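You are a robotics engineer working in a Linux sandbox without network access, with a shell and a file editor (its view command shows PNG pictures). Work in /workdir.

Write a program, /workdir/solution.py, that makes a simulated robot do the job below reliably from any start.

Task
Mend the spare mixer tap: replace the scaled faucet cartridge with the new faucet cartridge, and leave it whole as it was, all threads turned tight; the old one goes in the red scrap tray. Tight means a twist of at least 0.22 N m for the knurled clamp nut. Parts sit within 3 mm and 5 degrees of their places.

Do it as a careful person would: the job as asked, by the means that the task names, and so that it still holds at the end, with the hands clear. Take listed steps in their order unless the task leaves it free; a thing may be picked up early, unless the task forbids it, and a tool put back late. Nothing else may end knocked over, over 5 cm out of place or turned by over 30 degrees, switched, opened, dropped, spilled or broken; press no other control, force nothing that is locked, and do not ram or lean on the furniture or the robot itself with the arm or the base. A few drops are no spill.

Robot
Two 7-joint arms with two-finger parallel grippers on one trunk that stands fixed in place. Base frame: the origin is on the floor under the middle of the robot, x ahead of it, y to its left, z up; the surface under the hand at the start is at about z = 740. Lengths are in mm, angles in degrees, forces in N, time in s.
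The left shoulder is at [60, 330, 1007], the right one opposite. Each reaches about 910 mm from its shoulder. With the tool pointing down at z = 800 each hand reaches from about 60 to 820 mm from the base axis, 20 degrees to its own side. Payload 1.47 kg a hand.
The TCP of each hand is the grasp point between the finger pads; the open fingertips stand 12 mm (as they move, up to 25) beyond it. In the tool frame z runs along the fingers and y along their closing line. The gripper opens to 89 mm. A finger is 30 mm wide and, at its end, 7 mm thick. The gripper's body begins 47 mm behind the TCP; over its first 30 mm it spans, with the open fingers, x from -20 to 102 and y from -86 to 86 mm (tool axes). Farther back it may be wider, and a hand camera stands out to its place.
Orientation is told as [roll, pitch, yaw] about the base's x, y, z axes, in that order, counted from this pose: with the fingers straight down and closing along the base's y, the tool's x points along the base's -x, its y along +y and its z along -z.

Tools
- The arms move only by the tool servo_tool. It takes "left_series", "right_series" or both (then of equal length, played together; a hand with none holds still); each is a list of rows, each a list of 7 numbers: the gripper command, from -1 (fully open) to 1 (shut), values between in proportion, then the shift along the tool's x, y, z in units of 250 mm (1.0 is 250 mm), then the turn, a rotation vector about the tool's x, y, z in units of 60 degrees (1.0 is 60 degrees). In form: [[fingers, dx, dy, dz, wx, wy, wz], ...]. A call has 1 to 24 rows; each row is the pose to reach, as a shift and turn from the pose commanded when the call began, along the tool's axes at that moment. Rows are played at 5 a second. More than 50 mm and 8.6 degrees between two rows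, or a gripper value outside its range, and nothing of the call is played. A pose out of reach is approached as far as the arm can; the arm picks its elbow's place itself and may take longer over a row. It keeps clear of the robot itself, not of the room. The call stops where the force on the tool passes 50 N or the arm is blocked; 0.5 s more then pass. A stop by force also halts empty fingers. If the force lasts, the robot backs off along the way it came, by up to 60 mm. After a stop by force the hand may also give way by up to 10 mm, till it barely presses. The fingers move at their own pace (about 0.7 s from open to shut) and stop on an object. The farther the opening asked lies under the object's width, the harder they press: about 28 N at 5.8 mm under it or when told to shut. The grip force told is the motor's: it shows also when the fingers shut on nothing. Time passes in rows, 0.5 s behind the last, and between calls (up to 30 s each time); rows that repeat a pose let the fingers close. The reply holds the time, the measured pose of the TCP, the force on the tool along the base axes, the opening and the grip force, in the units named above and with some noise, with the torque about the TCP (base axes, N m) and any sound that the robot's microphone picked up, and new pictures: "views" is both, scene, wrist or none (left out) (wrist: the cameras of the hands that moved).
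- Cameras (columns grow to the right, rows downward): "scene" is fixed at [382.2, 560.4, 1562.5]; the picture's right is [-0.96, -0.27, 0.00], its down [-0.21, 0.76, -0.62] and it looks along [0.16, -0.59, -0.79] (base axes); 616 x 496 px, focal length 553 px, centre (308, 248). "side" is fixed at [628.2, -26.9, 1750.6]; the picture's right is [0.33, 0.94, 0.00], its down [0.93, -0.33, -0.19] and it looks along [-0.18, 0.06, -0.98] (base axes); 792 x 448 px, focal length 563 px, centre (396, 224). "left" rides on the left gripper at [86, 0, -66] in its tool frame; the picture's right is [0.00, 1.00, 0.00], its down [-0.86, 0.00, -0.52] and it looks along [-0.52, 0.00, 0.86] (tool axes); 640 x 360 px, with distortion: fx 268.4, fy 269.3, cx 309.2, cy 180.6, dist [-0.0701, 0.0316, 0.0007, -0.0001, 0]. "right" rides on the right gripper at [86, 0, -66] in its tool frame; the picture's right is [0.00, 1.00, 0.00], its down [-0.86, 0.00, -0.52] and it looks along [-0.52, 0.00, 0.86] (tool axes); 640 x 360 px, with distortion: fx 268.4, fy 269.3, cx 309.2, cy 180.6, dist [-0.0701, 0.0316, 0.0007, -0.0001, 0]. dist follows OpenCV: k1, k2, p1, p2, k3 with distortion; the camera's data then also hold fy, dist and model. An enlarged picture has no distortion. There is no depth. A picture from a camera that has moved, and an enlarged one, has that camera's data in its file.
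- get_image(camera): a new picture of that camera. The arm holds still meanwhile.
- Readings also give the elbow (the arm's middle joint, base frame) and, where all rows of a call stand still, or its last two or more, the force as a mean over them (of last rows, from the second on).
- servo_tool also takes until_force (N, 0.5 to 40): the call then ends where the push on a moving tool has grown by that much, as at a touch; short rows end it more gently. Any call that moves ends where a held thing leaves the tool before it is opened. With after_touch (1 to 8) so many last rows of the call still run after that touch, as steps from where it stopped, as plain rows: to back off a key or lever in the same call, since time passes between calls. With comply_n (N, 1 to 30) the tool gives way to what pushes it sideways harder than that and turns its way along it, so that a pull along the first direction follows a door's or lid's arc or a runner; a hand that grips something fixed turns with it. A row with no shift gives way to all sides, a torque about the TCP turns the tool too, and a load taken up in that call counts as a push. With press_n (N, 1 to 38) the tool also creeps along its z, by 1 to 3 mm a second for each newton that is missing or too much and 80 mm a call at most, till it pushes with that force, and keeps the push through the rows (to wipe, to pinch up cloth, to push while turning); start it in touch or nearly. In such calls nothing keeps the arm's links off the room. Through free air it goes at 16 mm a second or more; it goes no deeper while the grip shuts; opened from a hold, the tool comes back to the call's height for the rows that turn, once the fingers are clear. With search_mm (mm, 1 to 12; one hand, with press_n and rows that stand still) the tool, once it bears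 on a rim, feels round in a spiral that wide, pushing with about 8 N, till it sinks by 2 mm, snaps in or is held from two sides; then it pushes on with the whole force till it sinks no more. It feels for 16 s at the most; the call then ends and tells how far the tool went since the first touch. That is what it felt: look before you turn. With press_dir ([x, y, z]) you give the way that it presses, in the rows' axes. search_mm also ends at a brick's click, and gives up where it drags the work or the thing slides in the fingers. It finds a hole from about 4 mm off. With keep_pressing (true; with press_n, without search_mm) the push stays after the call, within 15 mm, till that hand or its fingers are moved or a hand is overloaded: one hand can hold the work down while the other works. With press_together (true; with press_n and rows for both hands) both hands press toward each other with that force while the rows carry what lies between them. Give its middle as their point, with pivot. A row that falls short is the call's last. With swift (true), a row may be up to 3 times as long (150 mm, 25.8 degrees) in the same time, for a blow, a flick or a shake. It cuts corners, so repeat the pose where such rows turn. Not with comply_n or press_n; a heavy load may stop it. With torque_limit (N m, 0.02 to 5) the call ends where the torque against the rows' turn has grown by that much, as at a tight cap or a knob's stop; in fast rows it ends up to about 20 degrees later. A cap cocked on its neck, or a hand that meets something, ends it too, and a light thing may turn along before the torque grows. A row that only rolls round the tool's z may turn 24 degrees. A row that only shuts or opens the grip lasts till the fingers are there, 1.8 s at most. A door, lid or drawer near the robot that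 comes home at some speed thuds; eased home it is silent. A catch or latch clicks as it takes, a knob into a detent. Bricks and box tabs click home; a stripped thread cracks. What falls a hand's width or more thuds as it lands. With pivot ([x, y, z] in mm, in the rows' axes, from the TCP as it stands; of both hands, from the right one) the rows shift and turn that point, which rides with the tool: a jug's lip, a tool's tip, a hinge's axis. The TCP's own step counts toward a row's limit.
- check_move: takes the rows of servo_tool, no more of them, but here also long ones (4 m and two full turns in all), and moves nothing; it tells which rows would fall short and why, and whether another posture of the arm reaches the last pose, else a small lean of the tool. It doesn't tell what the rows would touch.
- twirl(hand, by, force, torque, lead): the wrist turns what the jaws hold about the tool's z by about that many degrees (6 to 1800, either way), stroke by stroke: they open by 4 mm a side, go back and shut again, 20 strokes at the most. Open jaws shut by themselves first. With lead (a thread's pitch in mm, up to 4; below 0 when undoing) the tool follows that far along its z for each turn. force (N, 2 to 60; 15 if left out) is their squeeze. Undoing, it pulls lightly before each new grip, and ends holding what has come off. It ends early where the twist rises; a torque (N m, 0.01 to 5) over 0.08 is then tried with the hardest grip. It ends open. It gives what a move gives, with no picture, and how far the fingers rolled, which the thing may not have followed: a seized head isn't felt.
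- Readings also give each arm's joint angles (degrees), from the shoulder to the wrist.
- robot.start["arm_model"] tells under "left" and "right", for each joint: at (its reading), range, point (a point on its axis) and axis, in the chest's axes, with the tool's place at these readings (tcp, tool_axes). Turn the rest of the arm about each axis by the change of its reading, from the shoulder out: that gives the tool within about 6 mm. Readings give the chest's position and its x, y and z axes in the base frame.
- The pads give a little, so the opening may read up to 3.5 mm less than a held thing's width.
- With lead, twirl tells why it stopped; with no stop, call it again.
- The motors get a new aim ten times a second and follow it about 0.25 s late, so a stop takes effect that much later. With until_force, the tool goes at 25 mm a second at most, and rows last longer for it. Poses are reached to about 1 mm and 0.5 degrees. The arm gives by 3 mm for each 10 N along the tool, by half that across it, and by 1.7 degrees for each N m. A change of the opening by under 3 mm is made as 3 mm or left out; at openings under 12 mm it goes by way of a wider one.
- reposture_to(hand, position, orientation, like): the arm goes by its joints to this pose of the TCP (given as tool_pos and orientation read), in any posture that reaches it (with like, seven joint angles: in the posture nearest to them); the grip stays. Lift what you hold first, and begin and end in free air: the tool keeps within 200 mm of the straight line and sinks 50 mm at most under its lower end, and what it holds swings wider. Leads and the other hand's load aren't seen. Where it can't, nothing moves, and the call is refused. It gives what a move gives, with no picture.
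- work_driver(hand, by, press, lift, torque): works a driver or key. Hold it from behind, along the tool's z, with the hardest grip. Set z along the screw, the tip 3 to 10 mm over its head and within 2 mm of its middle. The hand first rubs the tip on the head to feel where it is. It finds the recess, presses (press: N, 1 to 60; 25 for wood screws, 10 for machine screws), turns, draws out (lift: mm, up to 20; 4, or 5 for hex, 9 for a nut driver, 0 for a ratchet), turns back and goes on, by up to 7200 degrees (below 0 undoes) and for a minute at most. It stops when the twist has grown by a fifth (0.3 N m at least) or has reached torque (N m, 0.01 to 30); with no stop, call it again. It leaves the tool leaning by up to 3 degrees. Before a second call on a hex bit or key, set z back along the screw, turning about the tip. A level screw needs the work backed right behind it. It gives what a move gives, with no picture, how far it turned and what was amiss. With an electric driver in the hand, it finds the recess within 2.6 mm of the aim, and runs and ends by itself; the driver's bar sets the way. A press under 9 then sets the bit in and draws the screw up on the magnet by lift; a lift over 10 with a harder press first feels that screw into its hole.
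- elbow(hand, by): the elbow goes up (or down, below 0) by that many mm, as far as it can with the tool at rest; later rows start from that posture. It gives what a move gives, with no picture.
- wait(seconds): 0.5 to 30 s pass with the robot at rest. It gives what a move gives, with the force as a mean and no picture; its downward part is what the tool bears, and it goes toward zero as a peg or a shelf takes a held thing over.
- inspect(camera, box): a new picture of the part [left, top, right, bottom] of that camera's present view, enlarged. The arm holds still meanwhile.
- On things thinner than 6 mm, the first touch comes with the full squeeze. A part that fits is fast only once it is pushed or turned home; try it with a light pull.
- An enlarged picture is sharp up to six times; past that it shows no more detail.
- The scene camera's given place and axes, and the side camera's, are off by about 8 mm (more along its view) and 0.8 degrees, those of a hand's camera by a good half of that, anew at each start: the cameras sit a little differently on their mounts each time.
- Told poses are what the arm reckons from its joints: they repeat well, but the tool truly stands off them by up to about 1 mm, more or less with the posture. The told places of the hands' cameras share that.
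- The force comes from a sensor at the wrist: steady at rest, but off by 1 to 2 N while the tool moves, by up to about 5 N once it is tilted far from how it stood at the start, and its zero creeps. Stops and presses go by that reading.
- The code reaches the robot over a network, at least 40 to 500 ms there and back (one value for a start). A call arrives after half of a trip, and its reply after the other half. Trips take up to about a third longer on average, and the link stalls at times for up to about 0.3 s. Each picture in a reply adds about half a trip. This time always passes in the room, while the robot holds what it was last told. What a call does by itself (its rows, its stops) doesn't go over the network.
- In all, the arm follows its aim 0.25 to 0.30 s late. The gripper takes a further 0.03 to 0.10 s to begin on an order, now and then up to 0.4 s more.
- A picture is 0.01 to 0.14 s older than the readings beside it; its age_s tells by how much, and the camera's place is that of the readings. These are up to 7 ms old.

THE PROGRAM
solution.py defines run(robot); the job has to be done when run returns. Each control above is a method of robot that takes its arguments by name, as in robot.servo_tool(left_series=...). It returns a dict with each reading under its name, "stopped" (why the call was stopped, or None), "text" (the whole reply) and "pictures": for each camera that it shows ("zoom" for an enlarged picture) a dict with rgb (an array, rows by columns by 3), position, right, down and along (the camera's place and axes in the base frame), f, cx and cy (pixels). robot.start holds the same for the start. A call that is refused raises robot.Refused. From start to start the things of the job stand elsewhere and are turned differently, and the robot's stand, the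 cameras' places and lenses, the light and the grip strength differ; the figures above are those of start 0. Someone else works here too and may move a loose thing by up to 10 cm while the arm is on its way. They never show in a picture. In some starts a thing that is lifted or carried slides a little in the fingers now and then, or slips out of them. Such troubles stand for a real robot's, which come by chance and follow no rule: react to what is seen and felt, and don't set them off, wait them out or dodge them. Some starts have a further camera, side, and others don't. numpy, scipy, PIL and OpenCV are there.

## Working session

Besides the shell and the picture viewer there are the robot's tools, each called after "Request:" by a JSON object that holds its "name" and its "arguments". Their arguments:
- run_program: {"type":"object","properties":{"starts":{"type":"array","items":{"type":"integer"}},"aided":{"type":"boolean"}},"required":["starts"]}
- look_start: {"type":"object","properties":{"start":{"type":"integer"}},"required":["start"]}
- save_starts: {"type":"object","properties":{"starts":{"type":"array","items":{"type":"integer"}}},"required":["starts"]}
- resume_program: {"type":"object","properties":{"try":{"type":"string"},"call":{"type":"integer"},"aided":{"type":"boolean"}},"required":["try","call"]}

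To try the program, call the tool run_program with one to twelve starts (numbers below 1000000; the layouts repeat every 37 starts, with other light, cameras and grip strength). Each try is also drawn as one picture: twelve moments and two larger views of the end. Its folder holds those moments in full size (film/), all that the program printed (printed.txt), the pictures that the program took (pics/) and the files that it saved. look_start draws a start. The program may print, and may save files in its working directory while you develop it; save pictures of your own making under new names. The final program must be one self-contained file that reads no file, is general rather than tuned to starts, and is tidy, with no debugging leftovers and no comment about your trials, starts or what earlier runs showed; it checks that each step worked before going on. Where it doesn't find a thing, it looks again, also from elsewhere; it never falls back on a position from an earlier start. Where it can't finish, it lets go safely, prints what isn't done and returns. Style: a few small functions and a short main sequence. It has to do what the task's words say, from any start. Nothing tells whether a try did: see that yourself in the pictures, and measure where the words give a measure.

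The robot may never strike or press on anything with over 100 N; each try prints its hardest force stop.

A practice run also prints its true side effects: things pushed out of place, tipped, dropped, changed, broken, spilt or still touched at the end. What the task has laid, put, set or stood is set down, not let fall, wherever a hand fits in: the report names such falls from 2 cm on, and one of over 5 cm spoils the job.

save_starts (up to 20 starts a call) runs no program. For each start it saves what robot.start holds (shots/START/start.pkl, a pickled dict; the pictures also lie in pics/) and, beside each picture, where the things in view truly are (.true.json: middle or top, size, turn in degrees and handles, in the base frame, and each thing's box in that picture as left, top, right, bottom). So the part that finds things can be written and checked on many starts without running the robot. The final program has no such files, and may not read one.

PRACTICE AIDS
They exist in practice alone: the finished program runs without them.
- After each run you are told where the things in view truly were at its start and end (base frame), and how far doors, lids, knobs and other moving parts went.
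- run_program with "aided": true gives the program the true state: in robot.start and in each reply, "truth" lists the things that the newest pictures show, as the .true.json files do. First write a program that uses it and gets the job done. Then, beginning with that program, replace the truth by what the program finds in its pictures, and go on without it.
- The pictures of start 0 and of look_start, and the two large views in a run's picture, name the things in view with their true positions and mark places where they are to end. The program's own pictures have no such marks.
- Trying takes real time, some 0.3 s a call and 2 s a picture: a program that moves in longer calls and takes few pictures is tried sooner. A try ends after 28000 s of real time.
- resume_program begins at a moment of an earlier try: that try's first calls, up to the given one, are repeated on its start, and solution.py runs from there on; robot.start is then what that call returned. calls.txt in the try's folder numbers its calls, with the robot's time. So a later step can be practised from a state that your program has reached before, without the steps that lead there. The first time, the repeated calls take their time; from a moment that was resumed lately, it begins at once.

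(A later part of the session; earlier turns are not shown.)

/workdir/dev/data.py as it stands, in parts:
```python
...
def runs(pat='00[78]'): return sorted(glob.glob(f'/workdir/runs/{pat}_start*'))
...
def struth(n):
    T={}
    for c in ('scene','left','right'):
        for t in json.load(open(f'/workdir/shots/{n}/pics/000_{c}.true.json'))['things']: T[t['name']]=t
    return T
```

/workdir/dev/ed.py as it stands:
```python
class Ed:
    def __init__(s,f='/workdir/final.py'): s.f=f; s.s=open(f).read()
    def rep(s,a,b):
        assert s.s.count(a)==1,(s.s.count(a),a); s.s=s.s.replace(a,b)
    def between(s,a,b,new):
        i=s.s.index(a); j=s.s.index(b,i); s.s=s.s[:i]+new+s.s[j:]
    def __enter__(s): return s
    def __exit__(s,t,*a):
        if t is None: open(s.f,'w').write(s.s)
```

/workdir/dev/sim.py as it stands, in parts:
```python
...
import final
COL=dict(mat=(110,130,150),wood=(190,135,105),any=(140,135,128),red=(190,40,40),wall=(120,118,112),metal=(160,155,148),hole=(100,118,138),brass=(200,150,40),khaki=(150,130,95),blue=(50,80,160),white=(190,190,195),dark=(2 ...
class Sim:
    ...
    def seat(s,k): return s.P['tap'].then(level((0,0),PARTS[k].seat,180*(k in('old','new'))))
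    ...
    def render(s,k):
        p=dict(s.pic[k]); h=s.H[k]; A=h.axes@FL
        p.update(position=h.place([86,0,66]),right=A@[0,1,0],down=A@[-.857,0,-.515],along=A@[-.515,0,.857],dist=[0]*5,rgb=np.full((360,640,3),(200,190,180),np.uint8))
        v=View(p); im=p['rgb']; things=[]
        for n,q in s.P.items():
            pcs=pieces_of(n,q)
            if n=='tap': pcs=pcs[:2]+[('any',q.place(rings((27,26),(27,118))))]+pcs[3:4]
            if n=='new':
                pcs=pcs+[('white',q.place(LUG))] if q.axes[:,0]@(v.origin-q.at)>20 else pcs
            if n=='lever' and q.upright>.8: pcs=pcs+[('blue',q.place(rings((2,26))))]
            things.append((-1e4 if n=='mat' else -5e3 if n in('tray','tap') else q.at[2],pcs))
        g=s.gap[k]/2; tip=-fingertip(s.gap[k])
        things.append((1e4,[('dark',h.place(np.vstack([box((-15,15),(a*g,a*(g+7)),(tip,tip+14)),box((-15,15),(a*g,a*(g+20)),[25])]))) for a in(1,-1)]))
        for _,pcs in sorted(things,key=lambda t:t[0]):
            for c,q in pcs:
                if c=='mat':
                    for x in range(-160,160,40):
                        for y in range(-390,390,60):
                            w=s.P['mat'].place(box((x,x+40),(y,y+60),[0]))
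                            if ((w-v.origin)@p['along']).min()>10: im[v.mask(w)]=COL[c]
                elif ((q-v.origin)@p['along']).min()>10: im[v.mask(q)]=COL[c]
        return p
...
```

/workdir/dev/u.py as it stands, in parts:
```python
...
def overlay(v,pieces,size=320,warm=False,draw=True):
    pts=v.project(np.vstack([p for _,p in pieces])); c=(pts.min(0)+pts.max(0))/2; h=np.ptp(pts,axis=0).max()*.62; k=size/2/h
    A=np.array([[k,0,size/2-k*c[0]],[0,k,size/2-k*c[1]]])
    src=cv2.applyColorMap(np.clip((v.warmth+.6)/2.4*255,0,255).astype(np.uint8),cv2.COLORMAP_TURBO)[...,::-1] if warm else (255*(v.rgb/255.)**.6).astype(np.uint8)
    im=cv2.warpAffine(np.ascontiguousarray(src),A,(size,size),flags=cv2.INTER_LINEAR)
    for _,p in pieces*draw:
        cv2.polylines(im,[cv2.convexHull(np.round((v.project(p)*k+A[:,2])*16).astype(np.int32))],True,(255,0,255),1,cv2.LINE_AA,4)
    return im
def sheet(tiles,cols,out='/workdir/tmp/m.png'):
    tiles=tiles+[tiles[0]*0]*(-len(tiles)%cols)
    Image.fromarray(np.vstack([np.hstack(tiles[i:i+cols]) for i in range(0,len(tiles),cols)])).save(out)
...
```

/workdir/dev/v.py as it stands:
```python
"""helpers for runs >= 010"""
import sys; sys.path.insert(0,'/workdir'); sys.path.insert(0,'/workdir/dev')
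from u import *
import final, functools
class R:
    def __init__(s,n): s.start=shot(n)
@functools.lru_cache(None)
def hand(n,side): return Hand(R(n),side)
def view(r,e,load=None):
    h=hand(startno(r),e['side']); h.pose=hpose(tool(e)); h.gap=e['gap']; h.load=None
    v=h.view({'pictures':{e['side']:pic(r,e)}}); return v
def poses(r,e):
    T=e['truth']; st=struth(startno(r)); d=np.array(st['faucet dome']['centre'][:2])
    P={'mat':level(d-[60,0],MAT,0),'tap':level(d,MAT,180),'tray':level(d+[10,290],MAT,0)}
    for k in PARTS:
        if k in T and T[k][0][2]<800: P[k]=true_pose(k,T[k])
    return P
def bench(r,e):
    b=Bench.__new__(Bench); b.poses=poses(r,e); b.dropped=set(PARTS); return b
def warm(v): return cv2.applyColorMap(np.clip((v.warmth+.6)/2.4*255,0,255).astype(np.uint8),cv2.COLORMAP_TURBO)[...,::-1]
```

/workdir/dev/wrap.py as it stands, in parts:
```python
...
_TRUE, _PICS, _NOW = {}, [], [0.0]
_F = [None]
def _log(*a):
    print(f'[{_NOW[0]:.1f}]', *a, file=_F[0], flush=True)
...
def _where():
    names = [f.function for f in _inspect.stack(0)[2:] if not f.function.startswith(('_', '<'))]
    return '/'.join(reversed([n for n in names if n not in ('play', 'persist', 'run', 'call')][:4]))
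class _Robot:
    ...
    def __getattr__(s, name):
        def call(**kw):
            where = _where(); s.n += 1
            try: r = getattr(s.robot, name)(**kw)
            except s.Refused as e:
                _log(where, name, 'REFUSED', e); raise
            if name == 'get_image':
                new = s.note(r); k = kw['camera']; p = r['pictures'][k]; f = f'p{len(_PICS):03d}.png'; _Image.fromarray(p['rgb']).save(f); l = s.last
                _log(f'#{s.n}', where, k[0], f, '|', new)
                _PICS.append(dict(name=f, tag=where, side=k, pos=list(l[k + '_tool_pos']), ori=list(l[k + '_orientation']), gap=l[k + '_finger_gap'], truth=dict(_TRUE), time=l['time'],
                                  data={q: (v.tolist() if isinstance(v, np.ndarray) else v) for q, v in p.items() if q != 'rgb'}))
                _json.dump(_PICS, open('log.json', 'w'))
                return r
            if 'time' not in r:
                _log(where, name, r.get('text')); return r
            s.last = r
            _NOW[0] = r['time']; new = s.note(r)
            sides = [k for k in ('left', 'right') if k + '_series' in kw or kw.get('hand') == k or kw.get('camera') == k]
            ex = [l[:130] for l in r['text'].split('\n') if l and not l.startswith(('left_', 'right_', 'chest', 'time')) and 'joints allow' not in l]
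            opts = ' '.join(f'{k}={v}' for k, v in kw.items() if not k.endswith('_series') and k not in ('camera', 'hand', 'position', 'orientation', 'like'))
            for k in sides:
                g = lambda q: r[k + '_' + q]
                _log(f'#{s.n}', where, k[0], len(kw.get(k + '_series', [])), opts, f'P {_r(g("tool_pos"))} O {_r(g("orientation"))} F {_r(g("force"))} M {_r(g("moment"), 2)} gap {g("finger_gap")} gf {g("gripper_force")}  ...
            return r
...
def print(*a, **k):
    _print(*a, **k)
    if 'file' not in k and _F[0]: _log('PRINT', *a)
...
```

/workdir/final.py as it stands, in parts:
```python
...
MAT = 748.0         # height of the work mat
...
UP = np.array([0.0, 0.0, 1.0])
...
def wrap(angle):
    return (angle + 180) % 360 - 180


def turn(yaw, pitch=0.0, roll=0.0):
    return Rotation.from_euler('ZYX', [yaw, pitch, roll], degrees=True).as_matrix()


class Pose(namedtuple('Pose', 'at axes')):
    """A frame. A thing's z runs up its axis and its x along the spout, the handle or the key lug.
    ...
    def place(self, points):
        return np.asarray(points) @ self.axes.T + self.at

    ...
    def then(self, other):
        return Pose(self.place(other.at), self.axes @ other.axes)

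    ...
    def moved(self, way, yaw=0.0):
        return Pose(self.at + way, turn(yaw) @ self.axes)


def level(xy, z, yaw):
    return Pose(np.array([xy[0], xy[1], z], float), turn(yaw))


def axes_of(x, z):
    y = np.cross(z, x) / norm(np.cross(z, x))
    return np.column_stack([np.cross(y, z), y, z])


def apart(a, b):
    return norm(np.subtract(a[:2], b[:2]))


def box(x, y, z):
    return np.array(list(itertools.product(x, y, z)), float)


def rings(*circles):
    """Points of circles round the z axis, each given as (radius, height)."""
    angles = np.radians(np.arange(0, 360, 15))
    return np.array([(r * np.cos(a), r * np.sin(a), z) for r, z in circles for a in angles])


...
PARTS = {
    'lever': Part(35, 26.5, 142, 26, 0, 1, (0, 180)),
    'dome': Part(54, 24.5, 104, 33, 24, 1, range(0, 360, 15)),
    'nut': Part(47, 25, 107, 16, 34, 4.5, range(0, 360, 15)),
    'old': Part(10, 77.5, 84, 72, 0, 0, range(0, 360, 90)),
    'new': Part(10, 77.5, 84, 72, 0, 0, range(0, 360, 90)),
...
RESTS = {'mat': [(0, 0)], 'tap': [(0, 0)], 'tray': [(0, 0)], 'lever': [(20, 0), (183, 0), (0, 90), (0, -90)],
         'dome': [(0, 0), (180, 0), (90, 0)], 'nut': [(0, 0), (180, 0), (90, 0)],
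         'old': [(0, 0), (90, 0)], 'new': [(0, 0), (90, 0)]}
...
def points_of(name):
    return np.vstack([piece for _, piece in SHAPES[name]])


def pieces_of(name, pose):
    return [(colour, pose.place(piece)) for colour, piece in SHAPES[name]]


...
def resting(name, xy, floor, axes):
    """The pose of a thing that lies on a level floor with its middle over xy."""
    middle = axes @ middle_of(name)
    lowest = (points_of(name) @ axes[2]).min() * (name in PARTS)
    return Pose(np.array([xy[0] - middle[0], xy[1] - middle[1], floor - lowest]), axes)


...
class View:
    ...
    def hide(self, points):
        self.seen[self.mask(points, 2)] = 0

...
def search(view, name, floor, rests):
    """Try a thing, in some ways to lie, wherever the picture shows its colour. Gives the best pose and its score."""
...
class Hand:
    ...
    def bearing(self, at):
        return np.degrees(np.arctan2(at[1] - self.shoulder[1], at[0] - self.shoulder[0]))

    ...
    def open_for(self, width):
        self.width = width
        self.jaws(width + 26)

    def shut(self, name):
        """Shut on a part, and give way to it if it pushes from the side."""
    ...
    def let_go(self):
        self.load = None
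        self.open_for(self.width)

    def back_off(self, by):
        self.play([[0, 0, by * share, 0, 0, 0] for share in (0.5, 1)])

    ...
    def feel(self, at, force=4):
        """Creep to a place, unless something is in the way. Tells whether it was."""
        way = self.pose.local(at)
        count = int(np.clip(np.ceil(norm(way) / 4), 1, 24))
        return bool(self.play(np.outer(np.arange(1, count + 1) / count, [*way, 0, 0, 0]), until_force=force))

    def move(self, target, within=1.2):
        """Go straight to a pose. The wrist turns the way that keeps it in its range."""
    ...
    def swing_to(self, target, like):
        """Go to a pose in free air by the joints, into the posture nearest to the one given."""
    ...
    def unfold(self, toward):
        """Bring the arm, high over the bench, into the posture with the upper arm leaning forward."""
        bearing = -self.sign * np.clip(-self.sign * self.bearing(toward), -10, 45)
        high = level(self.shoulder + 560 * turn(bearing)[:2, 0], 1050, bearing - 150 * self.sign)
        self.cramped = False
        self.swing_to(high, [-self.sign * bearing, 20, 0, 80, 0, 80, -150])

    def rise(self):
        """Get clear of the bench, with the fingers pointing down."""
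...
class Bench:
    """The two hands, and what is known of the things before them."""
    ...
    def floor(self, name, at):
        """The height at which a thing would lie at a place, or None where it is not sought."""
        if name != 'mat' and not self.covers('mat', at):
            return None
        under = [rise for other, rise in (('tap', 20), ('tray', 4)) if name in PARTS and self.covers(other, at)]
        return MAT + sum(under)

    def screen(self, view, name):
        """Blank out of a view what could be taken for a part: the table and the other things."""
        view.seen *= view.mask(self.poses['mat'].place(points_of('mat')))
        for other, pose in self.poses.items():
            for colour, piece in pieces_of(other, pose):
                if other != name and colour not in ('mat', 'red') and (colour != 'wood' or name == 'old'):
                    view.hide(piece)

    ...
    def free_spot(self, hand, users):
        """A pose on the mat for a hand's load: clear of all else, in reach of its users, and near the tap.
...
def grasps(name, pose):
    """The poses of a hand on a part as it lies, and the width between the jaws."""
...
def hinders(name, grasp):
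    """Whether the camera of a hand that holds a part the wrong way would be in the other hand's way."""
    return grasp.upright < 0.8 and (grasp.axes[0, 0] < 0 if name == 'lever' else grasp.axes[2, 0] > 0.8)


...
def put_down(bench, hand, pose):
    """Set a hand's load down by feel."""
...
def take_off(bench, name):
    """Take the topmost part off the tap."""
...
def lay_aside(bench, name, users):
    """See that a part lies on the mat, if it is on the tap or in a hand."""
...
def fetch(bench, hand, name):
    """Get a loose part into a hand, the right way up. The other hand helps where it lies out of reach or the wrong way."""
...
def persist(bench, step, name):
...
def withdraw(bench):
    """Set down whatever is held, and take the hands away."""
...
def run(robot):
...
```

```bash
cd /workdir/dev && cat v1.py v2.py v3.py | head -80
```

```text
from v import *
tiles=[]
for r,i,name in [('010_start0',26,'nut'),('010_start0',28,'nut'),('010_start0',29,'nut'),('010_start1',49,'lever'),('010_start7',67,'lever'),('010_start0',4,'dome')]:
    r='/workdir/runs/'+r; e=log(r)[i]; v=view(r,e); b=bench(r,e); b.screen(v,name); p=b.poses[name]
    out=[]
    for rest in RESTS[name]:
        q,s=refine(v,name,resting(name,p.place(middle_of(name)),MAT,turn(p.yaw+180*(rest[0]>170),*rest))); out.append((rest,round(s,2),(q.at-p.at).round(1).tolist()))
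    print(r[-11:],i,name,out,hand(startno(r),e['side']).tint)
    pc=pieces_of(name,p); tiles+=[overlay(v,pc,260,draw=False),overlay(v,pc,260,True)]
    v.rgb=(v.rgb*v.seen[...,None]).astype(np.uint8); tiles+=[overlay(v,pc,260,draw=False)]
sheet(tiles,6)
from v import *
import collections
# true-pose scores and errors for all parts on the mat in runs 010, and 008 (non zoom)
S=collections.defaultdict(list)
for r in runs('010')+runs('008'):
    for e in log(r):
        if 'fy' not in e['data'] or e.get('side') not in('left','right'): continue
        if e['pos'][2]<940 or 3<e['gap']<58 and not 23<e['gap']<25 and not 35.5<e['gap']<37: continue
        try: b=bench(r,e)
        except Exception as x: continue
        for name in PARTS:
            if name in b.poses and apart(b.poses[name].at,e['pos'])<25 and abs(e['truth'][name][2]-20*(name=='lever'))<5:
                v=view(r,e); b.screen(v,name); p=b.poses[name]; q,s=refine(v,name,p); S[name].append((s,apart(q.at,p.at),r[-11:],e['name']))
for k,v in S.items():
    v.sort(); print(k,len(v),'min',[(round(a[0],2),a[2],a[3][:4]) for a in v[:3]],'med',round(v[len(v)//2][0],2),'err',np.percentile([a[1] for a in v],[50,90,100]).round(1))
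from v import *
tiles=[]
for r in runs('010')+runs('008'):
    for e in log(r):
        e.setdefault('side','right')
        if 'fy' not in e['data'] or 'lever' not in e['truth'] or e['truth']['lever'][0][2]>770 or e['gap']<58: continue
        if not 800<e['pos'][2]<900: continue
        t=e['truth']['lever']
        p=true_pose('lever',t) if t[2]<90 else resting('lever',t[0],MAT,turn(t[1]+90,183))
        if apart(p.at,e['pos'])>40: continue
        v=view(r,e); p,s=refine(v,'lever',p); z=26 if t[2]<90 else 0
        m=v.mask(p.place(rings((9,z)))); w=v.warmth[m]; rd=v.redness[m]; L=v.rgb[m].sum(1)
        print(r[-11:],e['name'][:4],e['pos'][2],t[2],'s%.2f'%s,'warm min/med/max %.2f %.2f %.2f'%(w.min(),np.median(w),w.max()),'red %.2f %.2f %.2f'%(rd.min(),np.median(rd),rd.max()),'L',L.min(),np.median(L))
        tiles.append(overlay(v,[('x',p.place(rings((15,z))))],130,draw=False))
sheet(tiles,9)
```

```bash
cd /workdir/dev && python - <<'EOF'
from ed import Ed
with Ed() as e:
    e.rep("""            ('any', rings((29, 26), (29, 140), (19, 168))), ('any', box((0, 122), (-18, 18), (60, 115))),
            ('any', box((0, 88), (-14, 14), (155, 173)))],""",
"""            ('any', rings((29, 26), (29, 118))), ('any', box((0, 122), (-18, 18), (60, 115))),
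            ('stack', rings((29, 118), (29, 140), (19, 168))), ('stack', box((0, 88), (-14, 14), (155, 173)))],""")
    e.rep("'khaki': (0.25, 1.3)","'khaki': (0.25, 0.85)")
    e.rep("self.maps.update(red=red, any=red * np.nan, wall=","self.maps.update(dict.fromkeys(('any', 'stack'), red * np.nan))\n        self.maps.update(red=red, wall=")
    e.rep("colour not in ('mat', 'red') and (colour != 'wood' or name == 'old'):","colour not in ('mat', 'red', 'wood'):")
    e.rep("""        for name, pose in self.poses.items():
            frame = level(pose.at, 0, pose.yaw)
            local = frame.local(points)
            for _, piece in pieces_of(name, pose):
                low, high = frame.local(piece).min(0), frame.local(piece).max(0)
                if name != but and high[2] > floor + 1:""","""        for name, pose in [*self.poses.items(), *((name, self.seat(name)) for name in self.on_tap)]:
            frame = level(pose.at, 0, pose.yaw)
            local = frame.local(points)
            for colour, piece in pieces_of(name, pose):
                low, high = frame.local(piece).min(0), frame.local(piece).max(0)
                if name != but and colour != 'stack' and high[2] > floor + 1:""")
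    e.rep("pose = Pose(np.array([bench.poses['mat'].at[0] - 40, 0, 1090]), axes)","pose = Pose(np.array([np.clip(bench.poses['mat'].at[0] - 40, 460, 535), 0, 1065]), axes)")
EOF
sed -i "s/b.dropped=set(PARTS)/b.fallen=set(PARTS); b.on_tap=set()/" v.py; sed -i "s/white=(190,190,195)/white=(190,190,195),stack=(140,135,128)/; s/pcs=pcs\[:2\]+\[('any',q.place(rings((27,26),(27,118))))\]+pcs\[3:4\]/pcs=pcs[:4]/" sim.py; python v2.py
```

```text
lever 10 min [(0.86, '/010_start7', 'p002'), (0.87, '010_start18', 'p049'), (0.87, '010_start18', 'p004')] med 0.87 err [1.2 2.8 3. ]
dome 21 min [(0.57, '/010_start7', 'p004'), (0.6, '/010_start7', 'p061'), (0.63, '010_start13', 'p004')] med 0.66 err [4.1 4.5 4.9]
nut 15 min [(0.67, '/010_start0', 'p029'), (0.68, '/010_start0', 'p024'), (0.69, '/010_start0', 'p006')] med 0.74 err [1.4 3.  3.2]
old 18 min [(0.63, '010_start13', 'p014'), (0.71, '/010_start1', 'p009'), (0.72, '010_start18', 'p016')] med 0.88 err [2.2 3.1 3.4]
new 14 min [(0.59, '010_start18', 'p017'), (0.59, '010_start18', 'p023'), (0.6, '010_start18', 'p001')] med 0.64 err [2.2 2.7 3.1]
```

```bash
cd /workdir/dev && cat > v5.py <<'EOF'
from v import *
import sys
name=sys.argv[1]; out=[]
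for r in runs('010'):
    L=[e for e in log(r) if 'fy' in e['data'] and e['pos'][2]>940 and e['gap']>30]
    for e in L[::4]:
        try: b=bench(r,e)
        except Exception: continue
        v=view(r,e)
        if name in b.poses: v.hide(b.poses[name].place(points_of(name)*1.3))
        b.screen(v,name); p,s=search(v,name,lambda at:b.floor(name,at),RESTS[name])
        if p is not None: out.append((s,r[-11:],e['name'],(p.at-b.poses['tap'].at).round(),round(p.upright),overlay(v,pieces_of(name,p),200)))
out.sort(key=lambda t:-t[0])
for o in out[:8]: print(round(o[0],2),*o[1:5])
sheet([o[5] for o in out[:6]],6)
EOF
time python v5.py old
```

```text
0.78 010_start13 p015.png [-48. -83.  38.] 0
0.78 010_start13 p063.png [-50.  71.  38.] 0
0.78 /010_start7 p000.png [-44.  71.  38.] 0
0.77 010_start13 p000.png [-34.  69.  38.] 0
0.77 010_start18 p052.png [-31.  72.  38.] 0
0.77 010_start18 p040.png [-38.  73.  38.] 0
0.77 /010_start6 p063.png [-78.  81.  38.] 0
0.76 010_start18 p034.png [-33.  71.  38.] 0
real	1m12.106s
user	1m12.009s
sys	0m0.327s
```

View /workdir/tmp/m.png

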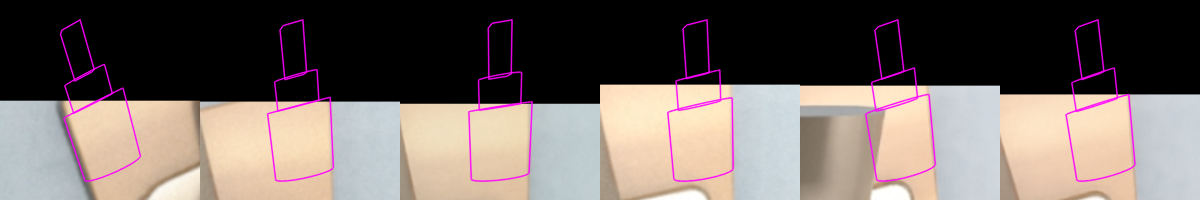

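```bash
cd /workdir/dev && python - <<'EOF'
from ed import Ed
with Ed() as e:
    e.rep("self.maps.update(red=red, wall=np.clip(self.maps['wall'], 0, 0.5), mat=np.maximum(self.maps['mat'], red))",
          "self.maps.update(red=red, wall=np.clip(self.maps['wall'], 0, 0.5), mat=np.maximum(self.maps['mat'], red),\n                         khaki=np.minimum(self.maps['khaki'], np.maximum(-glare, 0)))")
EOF
python v5.py old & python v2.py; wait
```

```text
lever 10 min [(0.86, '/010_start7', 'p002'), (0.87, '010_start18', 'p049'), (0.87, '010_start18', 'p004')] med 0.87 err [1.2 2.8 3. ]
dome 21 min [(0.57, '/010_start7', 'p004'), (0.6, '/010_start7', 'p061'), (0.63, '010_start13', 'p004')] med 0.66 err [4.1 4.5 4.9]
nut 15 min [(0.67, '/010_start0', 'p029'), (0.68, '/010_start0', 'p024'), (0.69, '/010_start0', 'p006')] med 0.74 err [1.4 3.  3.2]
old 18 min [(0.63, '010_start13', 'p014'), (0.71, '/010_start1', 'p009'), (0.72, '010_start18', 'p016')] med 0.88 err [2.2 3.1 3.4]
new 14 min [(0.59, '010_start18', 'p017'), (0.59, '010_start18', 'p023'), (0.6, '010_start18', 'p001')] med 0.64 err [2.2 2.7 3.1]
0.75 /010_start6 p069.png [-72.  80.  38.] 0
0.73 /010_start6 p008.png [-75.  79.  38.] 0
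0.72 /010_start6 p012.png [-62.  52.  38.] 0
0.7 /010_start7 p071.png [-128.   63.   38.] 0
0.7 010_start18 p052.png [-53.  38.  20.] 1
0.68 010_start13 p015.png [ -44. -100.   38.] 0
0.67 /010_start7 p061.png [-66. -78.  38.] 0
0.67 /010_start0 p015.png [ -93. -104.   38.] 0
```

View /workdir/tmp/m.png

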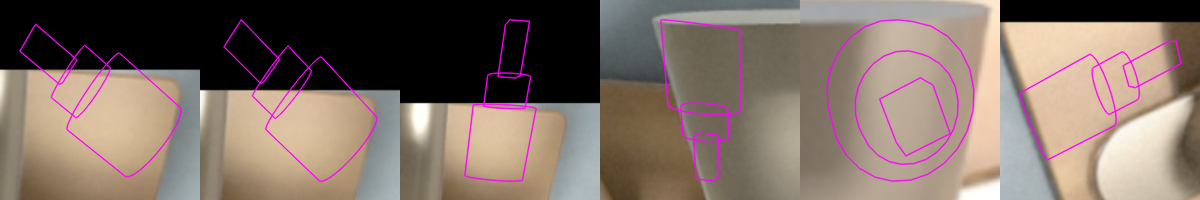

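```bash
cd /workdir/dev && python - <<'EOF'
from ed import Ed
with Ed() as e:
    e.rep("mat=np.maximum(self.maps['mat'], red),\n                         khaki=np.minimum(self.maps['khaki'], np.maximum(-glare, 0)))","mat=np.maximum(self.maps['mat'], red))")
    e.rep("'khaki': (0.25, 0.85)","'khaki': (0.25, 1.3)")
    e.rep("colour not in ('mat', 'red', 'wood'):","colour not in ('mat', 'red') and (colour != 'wood' or name == 'old'):")
EOF
python - <<'EOF'
import sys; sys.path.insert(0,'/workdir/dev')
from u import *
for n in range(20):
    T=struth(n); d=T['faucet dome']['centre']; c=T['new faucet cartridge']
    print(n,d[:2],'new',c['centre'][:2],c['yaw'],'R dist',round(apart(d,(60,-330))),'L',round(apart(d,(60,330))))
EOF
cat simw.py; cat all.py
```

```text
0 [558.0, -20.0] new [450.0, -236.0] 171.0 R dist 587 L 609
1 [558.0, -170.0] new [576.0, -382.0] 80.0 R dist 523 L 706
2 [608.0, -120.0] new [568.0, -290.0] -109.0 R dist 587 L 709
3 [658.0, -170.0] new [541.0, -392.0] 2.0 R dist 619 L 779
4 [658.0, -70.0] new [576.0, -243.0] 130.0 R dist 652 L 719
5 [608.0, -120.0] new [622.0, -323.0] 134.0 R dist 587 L 709
6 [658.0, 30.0] new [714.0, -163.0] 117.0 R dist 698 L 669
7 [608.0, -120.0] new [497.0, -329.0] -36.0 R dist 587 L 709
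8 [608.0, -20.0] new [520.0, -196.0] 6.0 R dist 630 L 650
9 [608.0, -170.0] new [581.0, -323.0] 101.0 R dist 571 L 742
10 [658.0, 30.0] new [538.0, -146.0] 1.0 R dist 698 L 669
11 [608.0, -170.0] new [537.0, -379.0] 18.0 R dist 571 L 742
12 [558.0, -170.0] new [605.0, -345.0] 24.0 R dist 523 L 706
13 [708.0, -120.0] new [710.0, -271.0] -151.0 R dist 681 L 789
14 [658.0, -70.0] new [653.0, -223.0] 9.0 R dist 652 L 719
15 [558.0, -70.0] new [460.0, -327.0] 3.0 R dist 562 L 639
16 [608.0, -120.0] new [640.0, -341.0] 52.0 R dist 587 L 709
17 [608.0, 30.0] new [668.0, -120.0] 22.0 R dist 656 L 625
18 [658.0, -170.0] new [728.0, -337.0] -179.0 R dist 619 L 779
19 [658.0, 30.0] new [602.0, -176.0] -140.0 R dist 698 L 669
import sys,os
from sim import *
import importlib.util
sp=importlib.util.spec_from_file_location('m','/workdir/solution.py'); m=importlib.util.module_from_spec(sp); sp.loader.exec_module(m)
os.makedirs('/tmp/mock',exist_ok=True); os.chdir('/tmp/mock'); m.run(Sim(int(sys.argv[1]),eval(sys.argv[2]) if len(sys.argv)>2 else ()))
import sim; sim.VERBOSE=False
for n in range(20): sim.main(n)
```

```bash
cd /workdir/dev && cat > spoil.py <<'EOF'


# ---- development experiment: set parts down the wrong way, then let the program right them
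def _spoil(bench, name, rest):
    hand = bench.worker; other = hand.other
    if name == 'lever':
        lay_aside(bench, name, [hand]); keep = PARTS[name]; PARTS[name] = keep._replace(turns=(180,))
        try: fetch(bench, hand, name)
        finally: PARTS[name] = keep
    elif name in bench.on_tap: take_off(bench, name)
    else: fetch(bench, hand, name)
    choices, width = grasps(name, resting(name, (0, 0), MAT, turn(0, *rest)))
    held = next(g for g in choices if not hinders(name, g))
    ahead, side, top = turn(0, 5).T * [[1], [hand.sign], [1]]
    axes = axes_of(top, side) @ axes_of(held.axes[:, 0 if held.upright < -0.8 else 2], UP).T
    pose = Pose(np.array([np.clip(bench.poses['mat'].at[0] - 40, 460, 535), 0, 1065]), axes)
    target = Pose(pose.place(PARTS[name].grip * UP), axes_of(-axes[:, 0] if name == 'lever' else ahead, side))
    sideways = [0, 10, 10, 118, 92, 80, -40]
    hand.rise(); hand.unfold(pose.at); hand.swing_to(target, sideways)
    other.open_for(width); goal = pose.then(held)
    if held.upright < -0.8: other.swing_to(goal.then(level((0, 0), 100, 0)), sideways)
    else:
        other.swing_to(goal.moved([0, 130 * other.sign, 55]), [-other.sign * other.bearing(pose.at), 20, 0, 80, 0, 80, -40]); other.move(goal.moved(55 * UP))
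    other.feel(goal.at, 5); other.shut(name); other.grasp = held
    hand.let_go(); hand.back_off(60); bench.fallen.add(name)
    put_down(bench, other, bench.free_spot(other, [other]))
    del bench.poses[name]
def _right(bench, name, attempt):
    lay_aside(bench, name, [bench.worker]); fetch(bench, bench.worker, name); lay_aside(bench, name, [bench.worker])
_PLANS = {(558, -170, 605): [('lever', (183, 0)), ('dome', (180, 0)), ('nut', (180, 0))],
          (658, 30, 602): [('new', (90, 0)), ('lever', (0, 90)), ('dome', (180, 0))],
          (658, -70, 653): [('lever', (183, 0)), ('dome', (90, 0)), ('new', (90, 0))],
          (558, -70, 460): [('lever', None), ('dome', None), ('nut', (90, 0)), ('old', (90, 0))]}
_main = _run
def _run(robot):
    T = {t['name']: t for t in robot.start.get('truth') or []}
    plan = getattr(robot.robot, 'plan', None) if 'Sim' in type(robot.robot).__name__ else None
    if 'faucet dome' in T and 'new faucet cartridge' in T:
        key = np.array([*T['faucet dome']['centre'][:2], T['new faucet cartridge']['centre'][0]])
        plan = next((p for k, p in _PLANS.items() if abs(key - k).max() < 3), None)
    if not plan: return _main(robot)
    bench = Bench(robot)
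    for step in [(survey, 'mat'), (survey, 'tap'), (survey, 'tray'), (survey, 'new'), (choose_worker, 'tap')]: persist(bench, *step)
    for name, rest in plan:
        print('EXPERIMENT', name, rest)
        try:
            if rest is None: persist(bench, remove, name); continue
            _spoil(bench, name, rest); print('SPOILT', name)
            persist(bench, _right, name); print('RIGHTED', name)
        except (Miss, Stuck, robot.Refused) as e:
            print('EXPERIMENT FAILED', name, e)
            for h in bench.hands:
                try: h.let_go()
                except Exception: pass
    withdraw(bench)
EOF
python - <<'EOF'
from ed import Ed
with Ed('/workdir/dev/wrap.py') as e:
    e.rep("            where = _where(); s.n += 1\n","            where = _where(); s.n += 1\n            if _NOW[0] > _LIMIT: raise TimeoutError('development time limit')\n")
    e.rep("_F = [None]\n","_F, _LIMIT = [None], 820\n")
with Ed('/workdir/dev/simw.py') as e:
    e.rep("m.run(Sim(int(sys.argv[1]),eval(sys.argv[2]) if len(sys.argv)>2 else ()))","r=Sim(int(sys.argv[1]),eval(sys.argv[2]) if len(sys.argv)>2 else ()); r.start['truth']=list(struth(int(sys.argv[1])).values()); Sim.show=len(sys.argv)>3; m.run(r)")
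EOF
cd .. && cat final.py dev/wrap.py dev/spoil.py > solution.py && cd tmp && (python ../dev/simw.py 12 '[]' v > a.txt 2>&1 & python ../dev/simw.py 19 '[]' v > b.txt 2>&1; wait; cat a.txt b.txt | cut -c1-170)
```

```text
  swing right [ 593. -159. 1050.] [ -0.  -0. -12.] (array([  18.,   17.,   -0.,   82.,   -0.,   81., -150.]), np.float64(0.0))
EXPERIMENT lever (183, 0)
  swing right [ 492.   26. 1050.] [-0. -0. 10.] (array([  40.,   17.,   -0.,   82.,   -0.,   81., -150.]), np.float64(0.0))
  swing right [ 460.  -27. 1065.] [ 90. -85.   0.] (array([ -0.,  -0.,  10., 134.,  97.,  83.,  51.]), np.float64(0.0))
  swing left [ 466.   96. 1136.] [ 59.  84. 149.] (array([  -5.,   -8.,    3.,  130.,   87.,   91., -117.]), np.float64(0.0))
  swing right [ 620. -330. 1050.] [ -0.  -0. -30.] (array([  -0.,   17.,   -0.,   82.,   -0.,   81., -150.]), np.float64(0.0))
  swing left [ 620.  330. 1050.] [-0. -0. 30.] (array([  -0.,   17.,   -0.,   82.,    0.,   81., -150.]), np.float64(0.0))
SPOILT lever
  swing right [ 492.   26. 1050.] [-0. -0. 10.] (array([  40.,   17.,   -0.,   82.,   -0.,   81., -150.]), np.float64(0.0))
  swing right [ 466.    4. 1131.] [ -59.   84. -149.] (array([   2.,   -6.,   12.,  128.,   96.,   78., -118.]), np.float64(0.0))
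  swing left [ 460.  137. 1065.] [-90. -85.  -0.] (array([ -9.,  -1.,   1., 135.,  84.,  96.,  51.]), np.float64(0.0))
  swing right [ 620. -330. 1050.] [ -0.  -0. -30.] (array([  -0.,   17.,   -0.,   82.,   -0.,   81., -150.]), np.float64(0.0))
  swing left [ 620.  330. 1050.] [-0. -0. 30.] (array([  -0.,   17.,   -0.,   82.,    0.,   81., -150.]), np.float64(0.0))
RIGHTED lever
EXPERIMENT dome (180, 0)
  swing right [ 492.   26. 1050.] [-0. -0. 10.] (array([  40.,   17.,   -0.,   82.,   -0.,   81., -150.]), np.float64(0.0))
  swing right [ 460.  -25. 1065.] [ -90.   -5. -180.] (array([ -0.,  -0.,  10., 134.,  97.,  83., -39.]), np.float64(0.0))
  swing left [ 460.  103. 1065.] [ 90.  85. 180.] (array([  -7.,   -1.,    3.,  135.,   88.,   92., -129.]), np.float64(0.0))
  swing right [ 620. -330. 1050.] [ -0.  -0. -30.] (array([  -0.,   17.,   -0.,   82.,   -0.,   81., -150.]), np.float64(0.0))
  swing left [ 620.  330. 1050.] [-0. -0. 30.] (array([  -0.,   17.,   -0.,   82.,    0.,   81., -150.]), np.float64(0.0))
SPOILT dome
  swing right [ 492.   26. 1050.] [-0. -0. 10.] (array([  40.,   17.,   -0.,   82.,   -0.,   81., -150.]), np.float64(0.0))
  swing right [ 460.   -3. 1065.] [ -90.   85. -180.] (array([   2.,    0.,   11.,  133.,   99.,   81., -130.]), np.float64(0.0))
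  swing left [ 460.  135. 1065.] [  90.   -5. -180.] (array([ -9.,  -1.,   1., 135.,  84.,  96., -39.]), np.float64(0.0))
  swing right [ 620. -330. 1050.] [ -0.  -0. -30.] (array([  -0.,   17.,   -0.,   82.,   -0.,   81., -150.]), np.float64(0.0))
  swing left [ 620.  330. 1050.] [-0. -0. 30.] (array([  -0.,   17.,   -0.,   82.,    0.,   81., -150.]), np.float64(0.0))
RIGHTED dome
EXPERIMENT nut (180, 0)
  swing right [ 492.   26. 1050.] [-0. -0. 10.] (array([  40.,   17.,   -0.,   82.,   -0.,   81., -150.]), np.float64(0.0))
  swing right [ 460.  -25. 1065.] [ -90.   -5. -180.] (array([ -0.,  -0.,  10., 134.,  97.,  83., -39.]), np.float64(0.0))
  swing left [ 460.  109. 1065.] [ 90.  85. 180.] (array([  -7.,   -1.,    3.,  135.,   87.,   93., -129.]), np.float64(0.0))
  swing right [ 620. -330. 1050.] [ -0.  -0. -30.] (array([  -0.,   17.,   -0.,   82.,   -0.,   81., -150.]), np.float64(0.0))
  swing left [ 620.  330. 1050.] [-0. -0. 30.] (array([  -0.,   17.,   -0.,   82.,    0.,   81., -150.]), np.float64(0.0))
SPOILT nut
  swing right [ 492.   26. 1050.] [-0. -0. 10.] (array([  40.,   17.,   -0.,   82.,   -0.,   81., -150.]), np.float64(0.0))
  swing right [ 460.   -9. 1065.] [ -90.   85. -180.] (array([   1.,    0.,   11.,  134.,   98.,   81., -130.]), np.float64(0.0))
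  swing left [ 460.  135. 1065.] [  90.   -5. -180.] (array([ -9.,  -1.,   1., 135.,  84.,  96., -39.]), np.float64(0.0))
  swing right [ 620. -330. 1050.] [ -0.  -0. -30.] (array([  -0.,   17.,   -0.,   82.,   -0.,   81., -150.]), np.float64(0.0))
  swing left [ 620.  330. 1050.] [-0. -0. 30.] (array([  -0.,   17.,   -0.,   82.,    0.,   81., -150.]), np.float64(0.0))
RIGHTED nut
time 628.3000000000025
  swing left [ 561.   79. 1050.] [-0. -0.  3.] (array([  27.,   17.,   -0.,   82.,    0.,   81., -150.]), np.float64(0.0))
EXPERIMENT new (90, 0)
  swing right [ 599. -177. 1050.] [ -0.  -0. -14.] (array([  16.,   17.,   -0.,   82.,   -0.,   81., -150.]), np.float64(0.0))
  swing left [ 520.   10. 1050.] [-0. -0. -5.] (array([  35.,   17.,   -0.,   82.,    0.,   81., -150.]), np.float64(0.0))
  swing left [ 535.   78. 1065.] [  90.   -5. -180.] (array([ -5.,  12.,   6., 120.,  90.,  88., -36.]), np.float64(0.0))
  swing right [ 537. -114. 1138.] [ 5.  0. 90.] (array([ 40.,  18., -22.,  66.,   9., 102., 110.]), np.float64(0.0))
OUT OF REACH right [ 536.50274444   16.         1137.76453125]
OUT OF REACH right [ 536.50274444   16.         1137.76453125]
  swing left [ 620.  330. 1050.] [-0. -0. 30.] (array([  -0.,   17.,   -0.,   82.,    0.,   81., -150.]), np.float64(0.0))
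SPOILT new
  swing right [ 520.  -10. 1050.] [-0. -0.  5.] (array([  35.,   17.,   -0.,   82.,   -0.,   81., -150.]), np.float64(0.0))
  swing right [ 537.   16. 1083.] [ 5.  0. 90.] (array([ 40.,  31.,  -9.,  55.,   7.,  98., 123.]), np.float64(0.0))
  swing left [ 535.  188. 1065.] [  90.   -5. -180.] (array([-14.,  14.,  -0., 117.,  81., 101., -36.]), np.float64(0.0))
OUT OF REACH right [ 541.78071679   16.         1142.50394751]
OUT OF REACH right [ 541.06850858   14.7157867  1142.1431307 ]
OUT OF REACH right [ 539.01692376   11.01648569 1141.10376287]
  swing left [ 620.  330. 1050.] [-0. -0. 30.] (array([  -0.,   17.,   -0.,   82.,    0.,   81., -150.]), np.float64(0.0))
RIGHTED new
EXPERIMENT lever (0, 90)
OUT OF REACH right [482.61660822 161.58899559 848.84231257]
OUT OF REACH right [482.61660822 161.58899559 848.84231257]
  swing left [ 520.   10. 1050.] [-0. -0. -5.] (array([  35.,   17.,   -0.,   82.,    0.,   81., -150.]), np.float64(0.0))
  swing left [ 535.   27. 1065.] [  90.   -5. -180.] (array([ -1.,  12.,  10., 119.,  94.,  82., -37.]), np.float64(0.0))
  swing right [ 472. -105. 1143.] [-0.  5.  0.] (array([  27.,    5.,   -0.,   82.,    2.,   98., -152.]), np.float64(0.0))
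  swing left [ 620.  330. 1050.] [-0. -0. 30.] (array([  -0.,   17.,   -0.,   82.,    0.,   81., -150.]), np.float64(0.0))
SPOILT lever
  swing right [ 520.  -10. 1050.] [-0. -0.  5.] (array([  35.,   17.,   -0.,   82.,   -0.,   81., -150.]), np.float64(0.0))
  swing right [ 472.   24. 1088.] [-0.  5.  0.] (array([  17.,   20.,   29.,   73.,   -6.,   93., -135.]), np.float64(0.0))
  swing left [ 535.  137. 1065.] [  90.   -5. -180.] (array([-10.,  12.,   3., 119.,  85.,  95., -36.]), np.float64(0.0))
  swing left [ 620.  330. 1050.] [-0. -0. 30.] (array([  -0.,   17.,   -0.,   82.,    0.,   81., -150.]), np.float64(0.0))
RIGHTED lever
EXPERIMENT dome (180, 0)
  swing left [ 520.   10. 1050.] [-0. -0. -5.] (array([  35.,   17.,   -0.,   82.,    0.,   81., -150.]), np.float64(0.0))
  swing left [ 535.   25. 1065.] [  90.   -5. -180.] (array([ -1.,  12.,  10., 119.,  94.,  82., -37.]), np.float64(0.0))
  swing right [ 535. -103. 1065.] [ -90.   85. -180.] (array([  -7.,   12.,    5.,  120.,   88.,   91., -126.]), np.float64(0.0))
  swing left [ 620.  330. 1050.] [-0. -0. 30.] (array([  -0.,   17.,   -0.,   82.,    0.,   81., -150.]), np.float64(0.0))
  swing right [ 620. -330. 1050.] [ -0.  -0. -30.] (array([  -0.,   17.,   -0.,   82.,   -0.,   81., -150.]), np.float64(0.0))
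SPOILT dome
  swing right [ 520.  -10. 1050.] [-0. -0.  5.] (array([  35.,   17.,   -0.,   82.,   -0.,   81., -150.]), np.float64(0.0))
  swing right [ 535.   -3. 1065.] [ -90.   85. -180.] (array([   1.,   13.,   10.,  118.,   96.,   80., -127.]), np.float64(0.0))
  swing left [ 535.  135. 1065.] [  90.   -5. -180.] (array([-10.,  12.,   3., 119.,  85.,  95., -36.]), np.float64(0.0))
  swing right [ 620. -330. 1050.] [ -0.  -0. -30.] (array([  -0.,   17.,   -0.,   82.,   -0.,   81., -150.]), np.float64(0.0))
  swing left [ 620.  330. 1050.] [-0. -0. 30.] (array([  -0.,   17.,   -0.,   82.,    0.,   81., -150.]), np.float64(0.0))
RIGHTED dome
time 675.3000000000048
```

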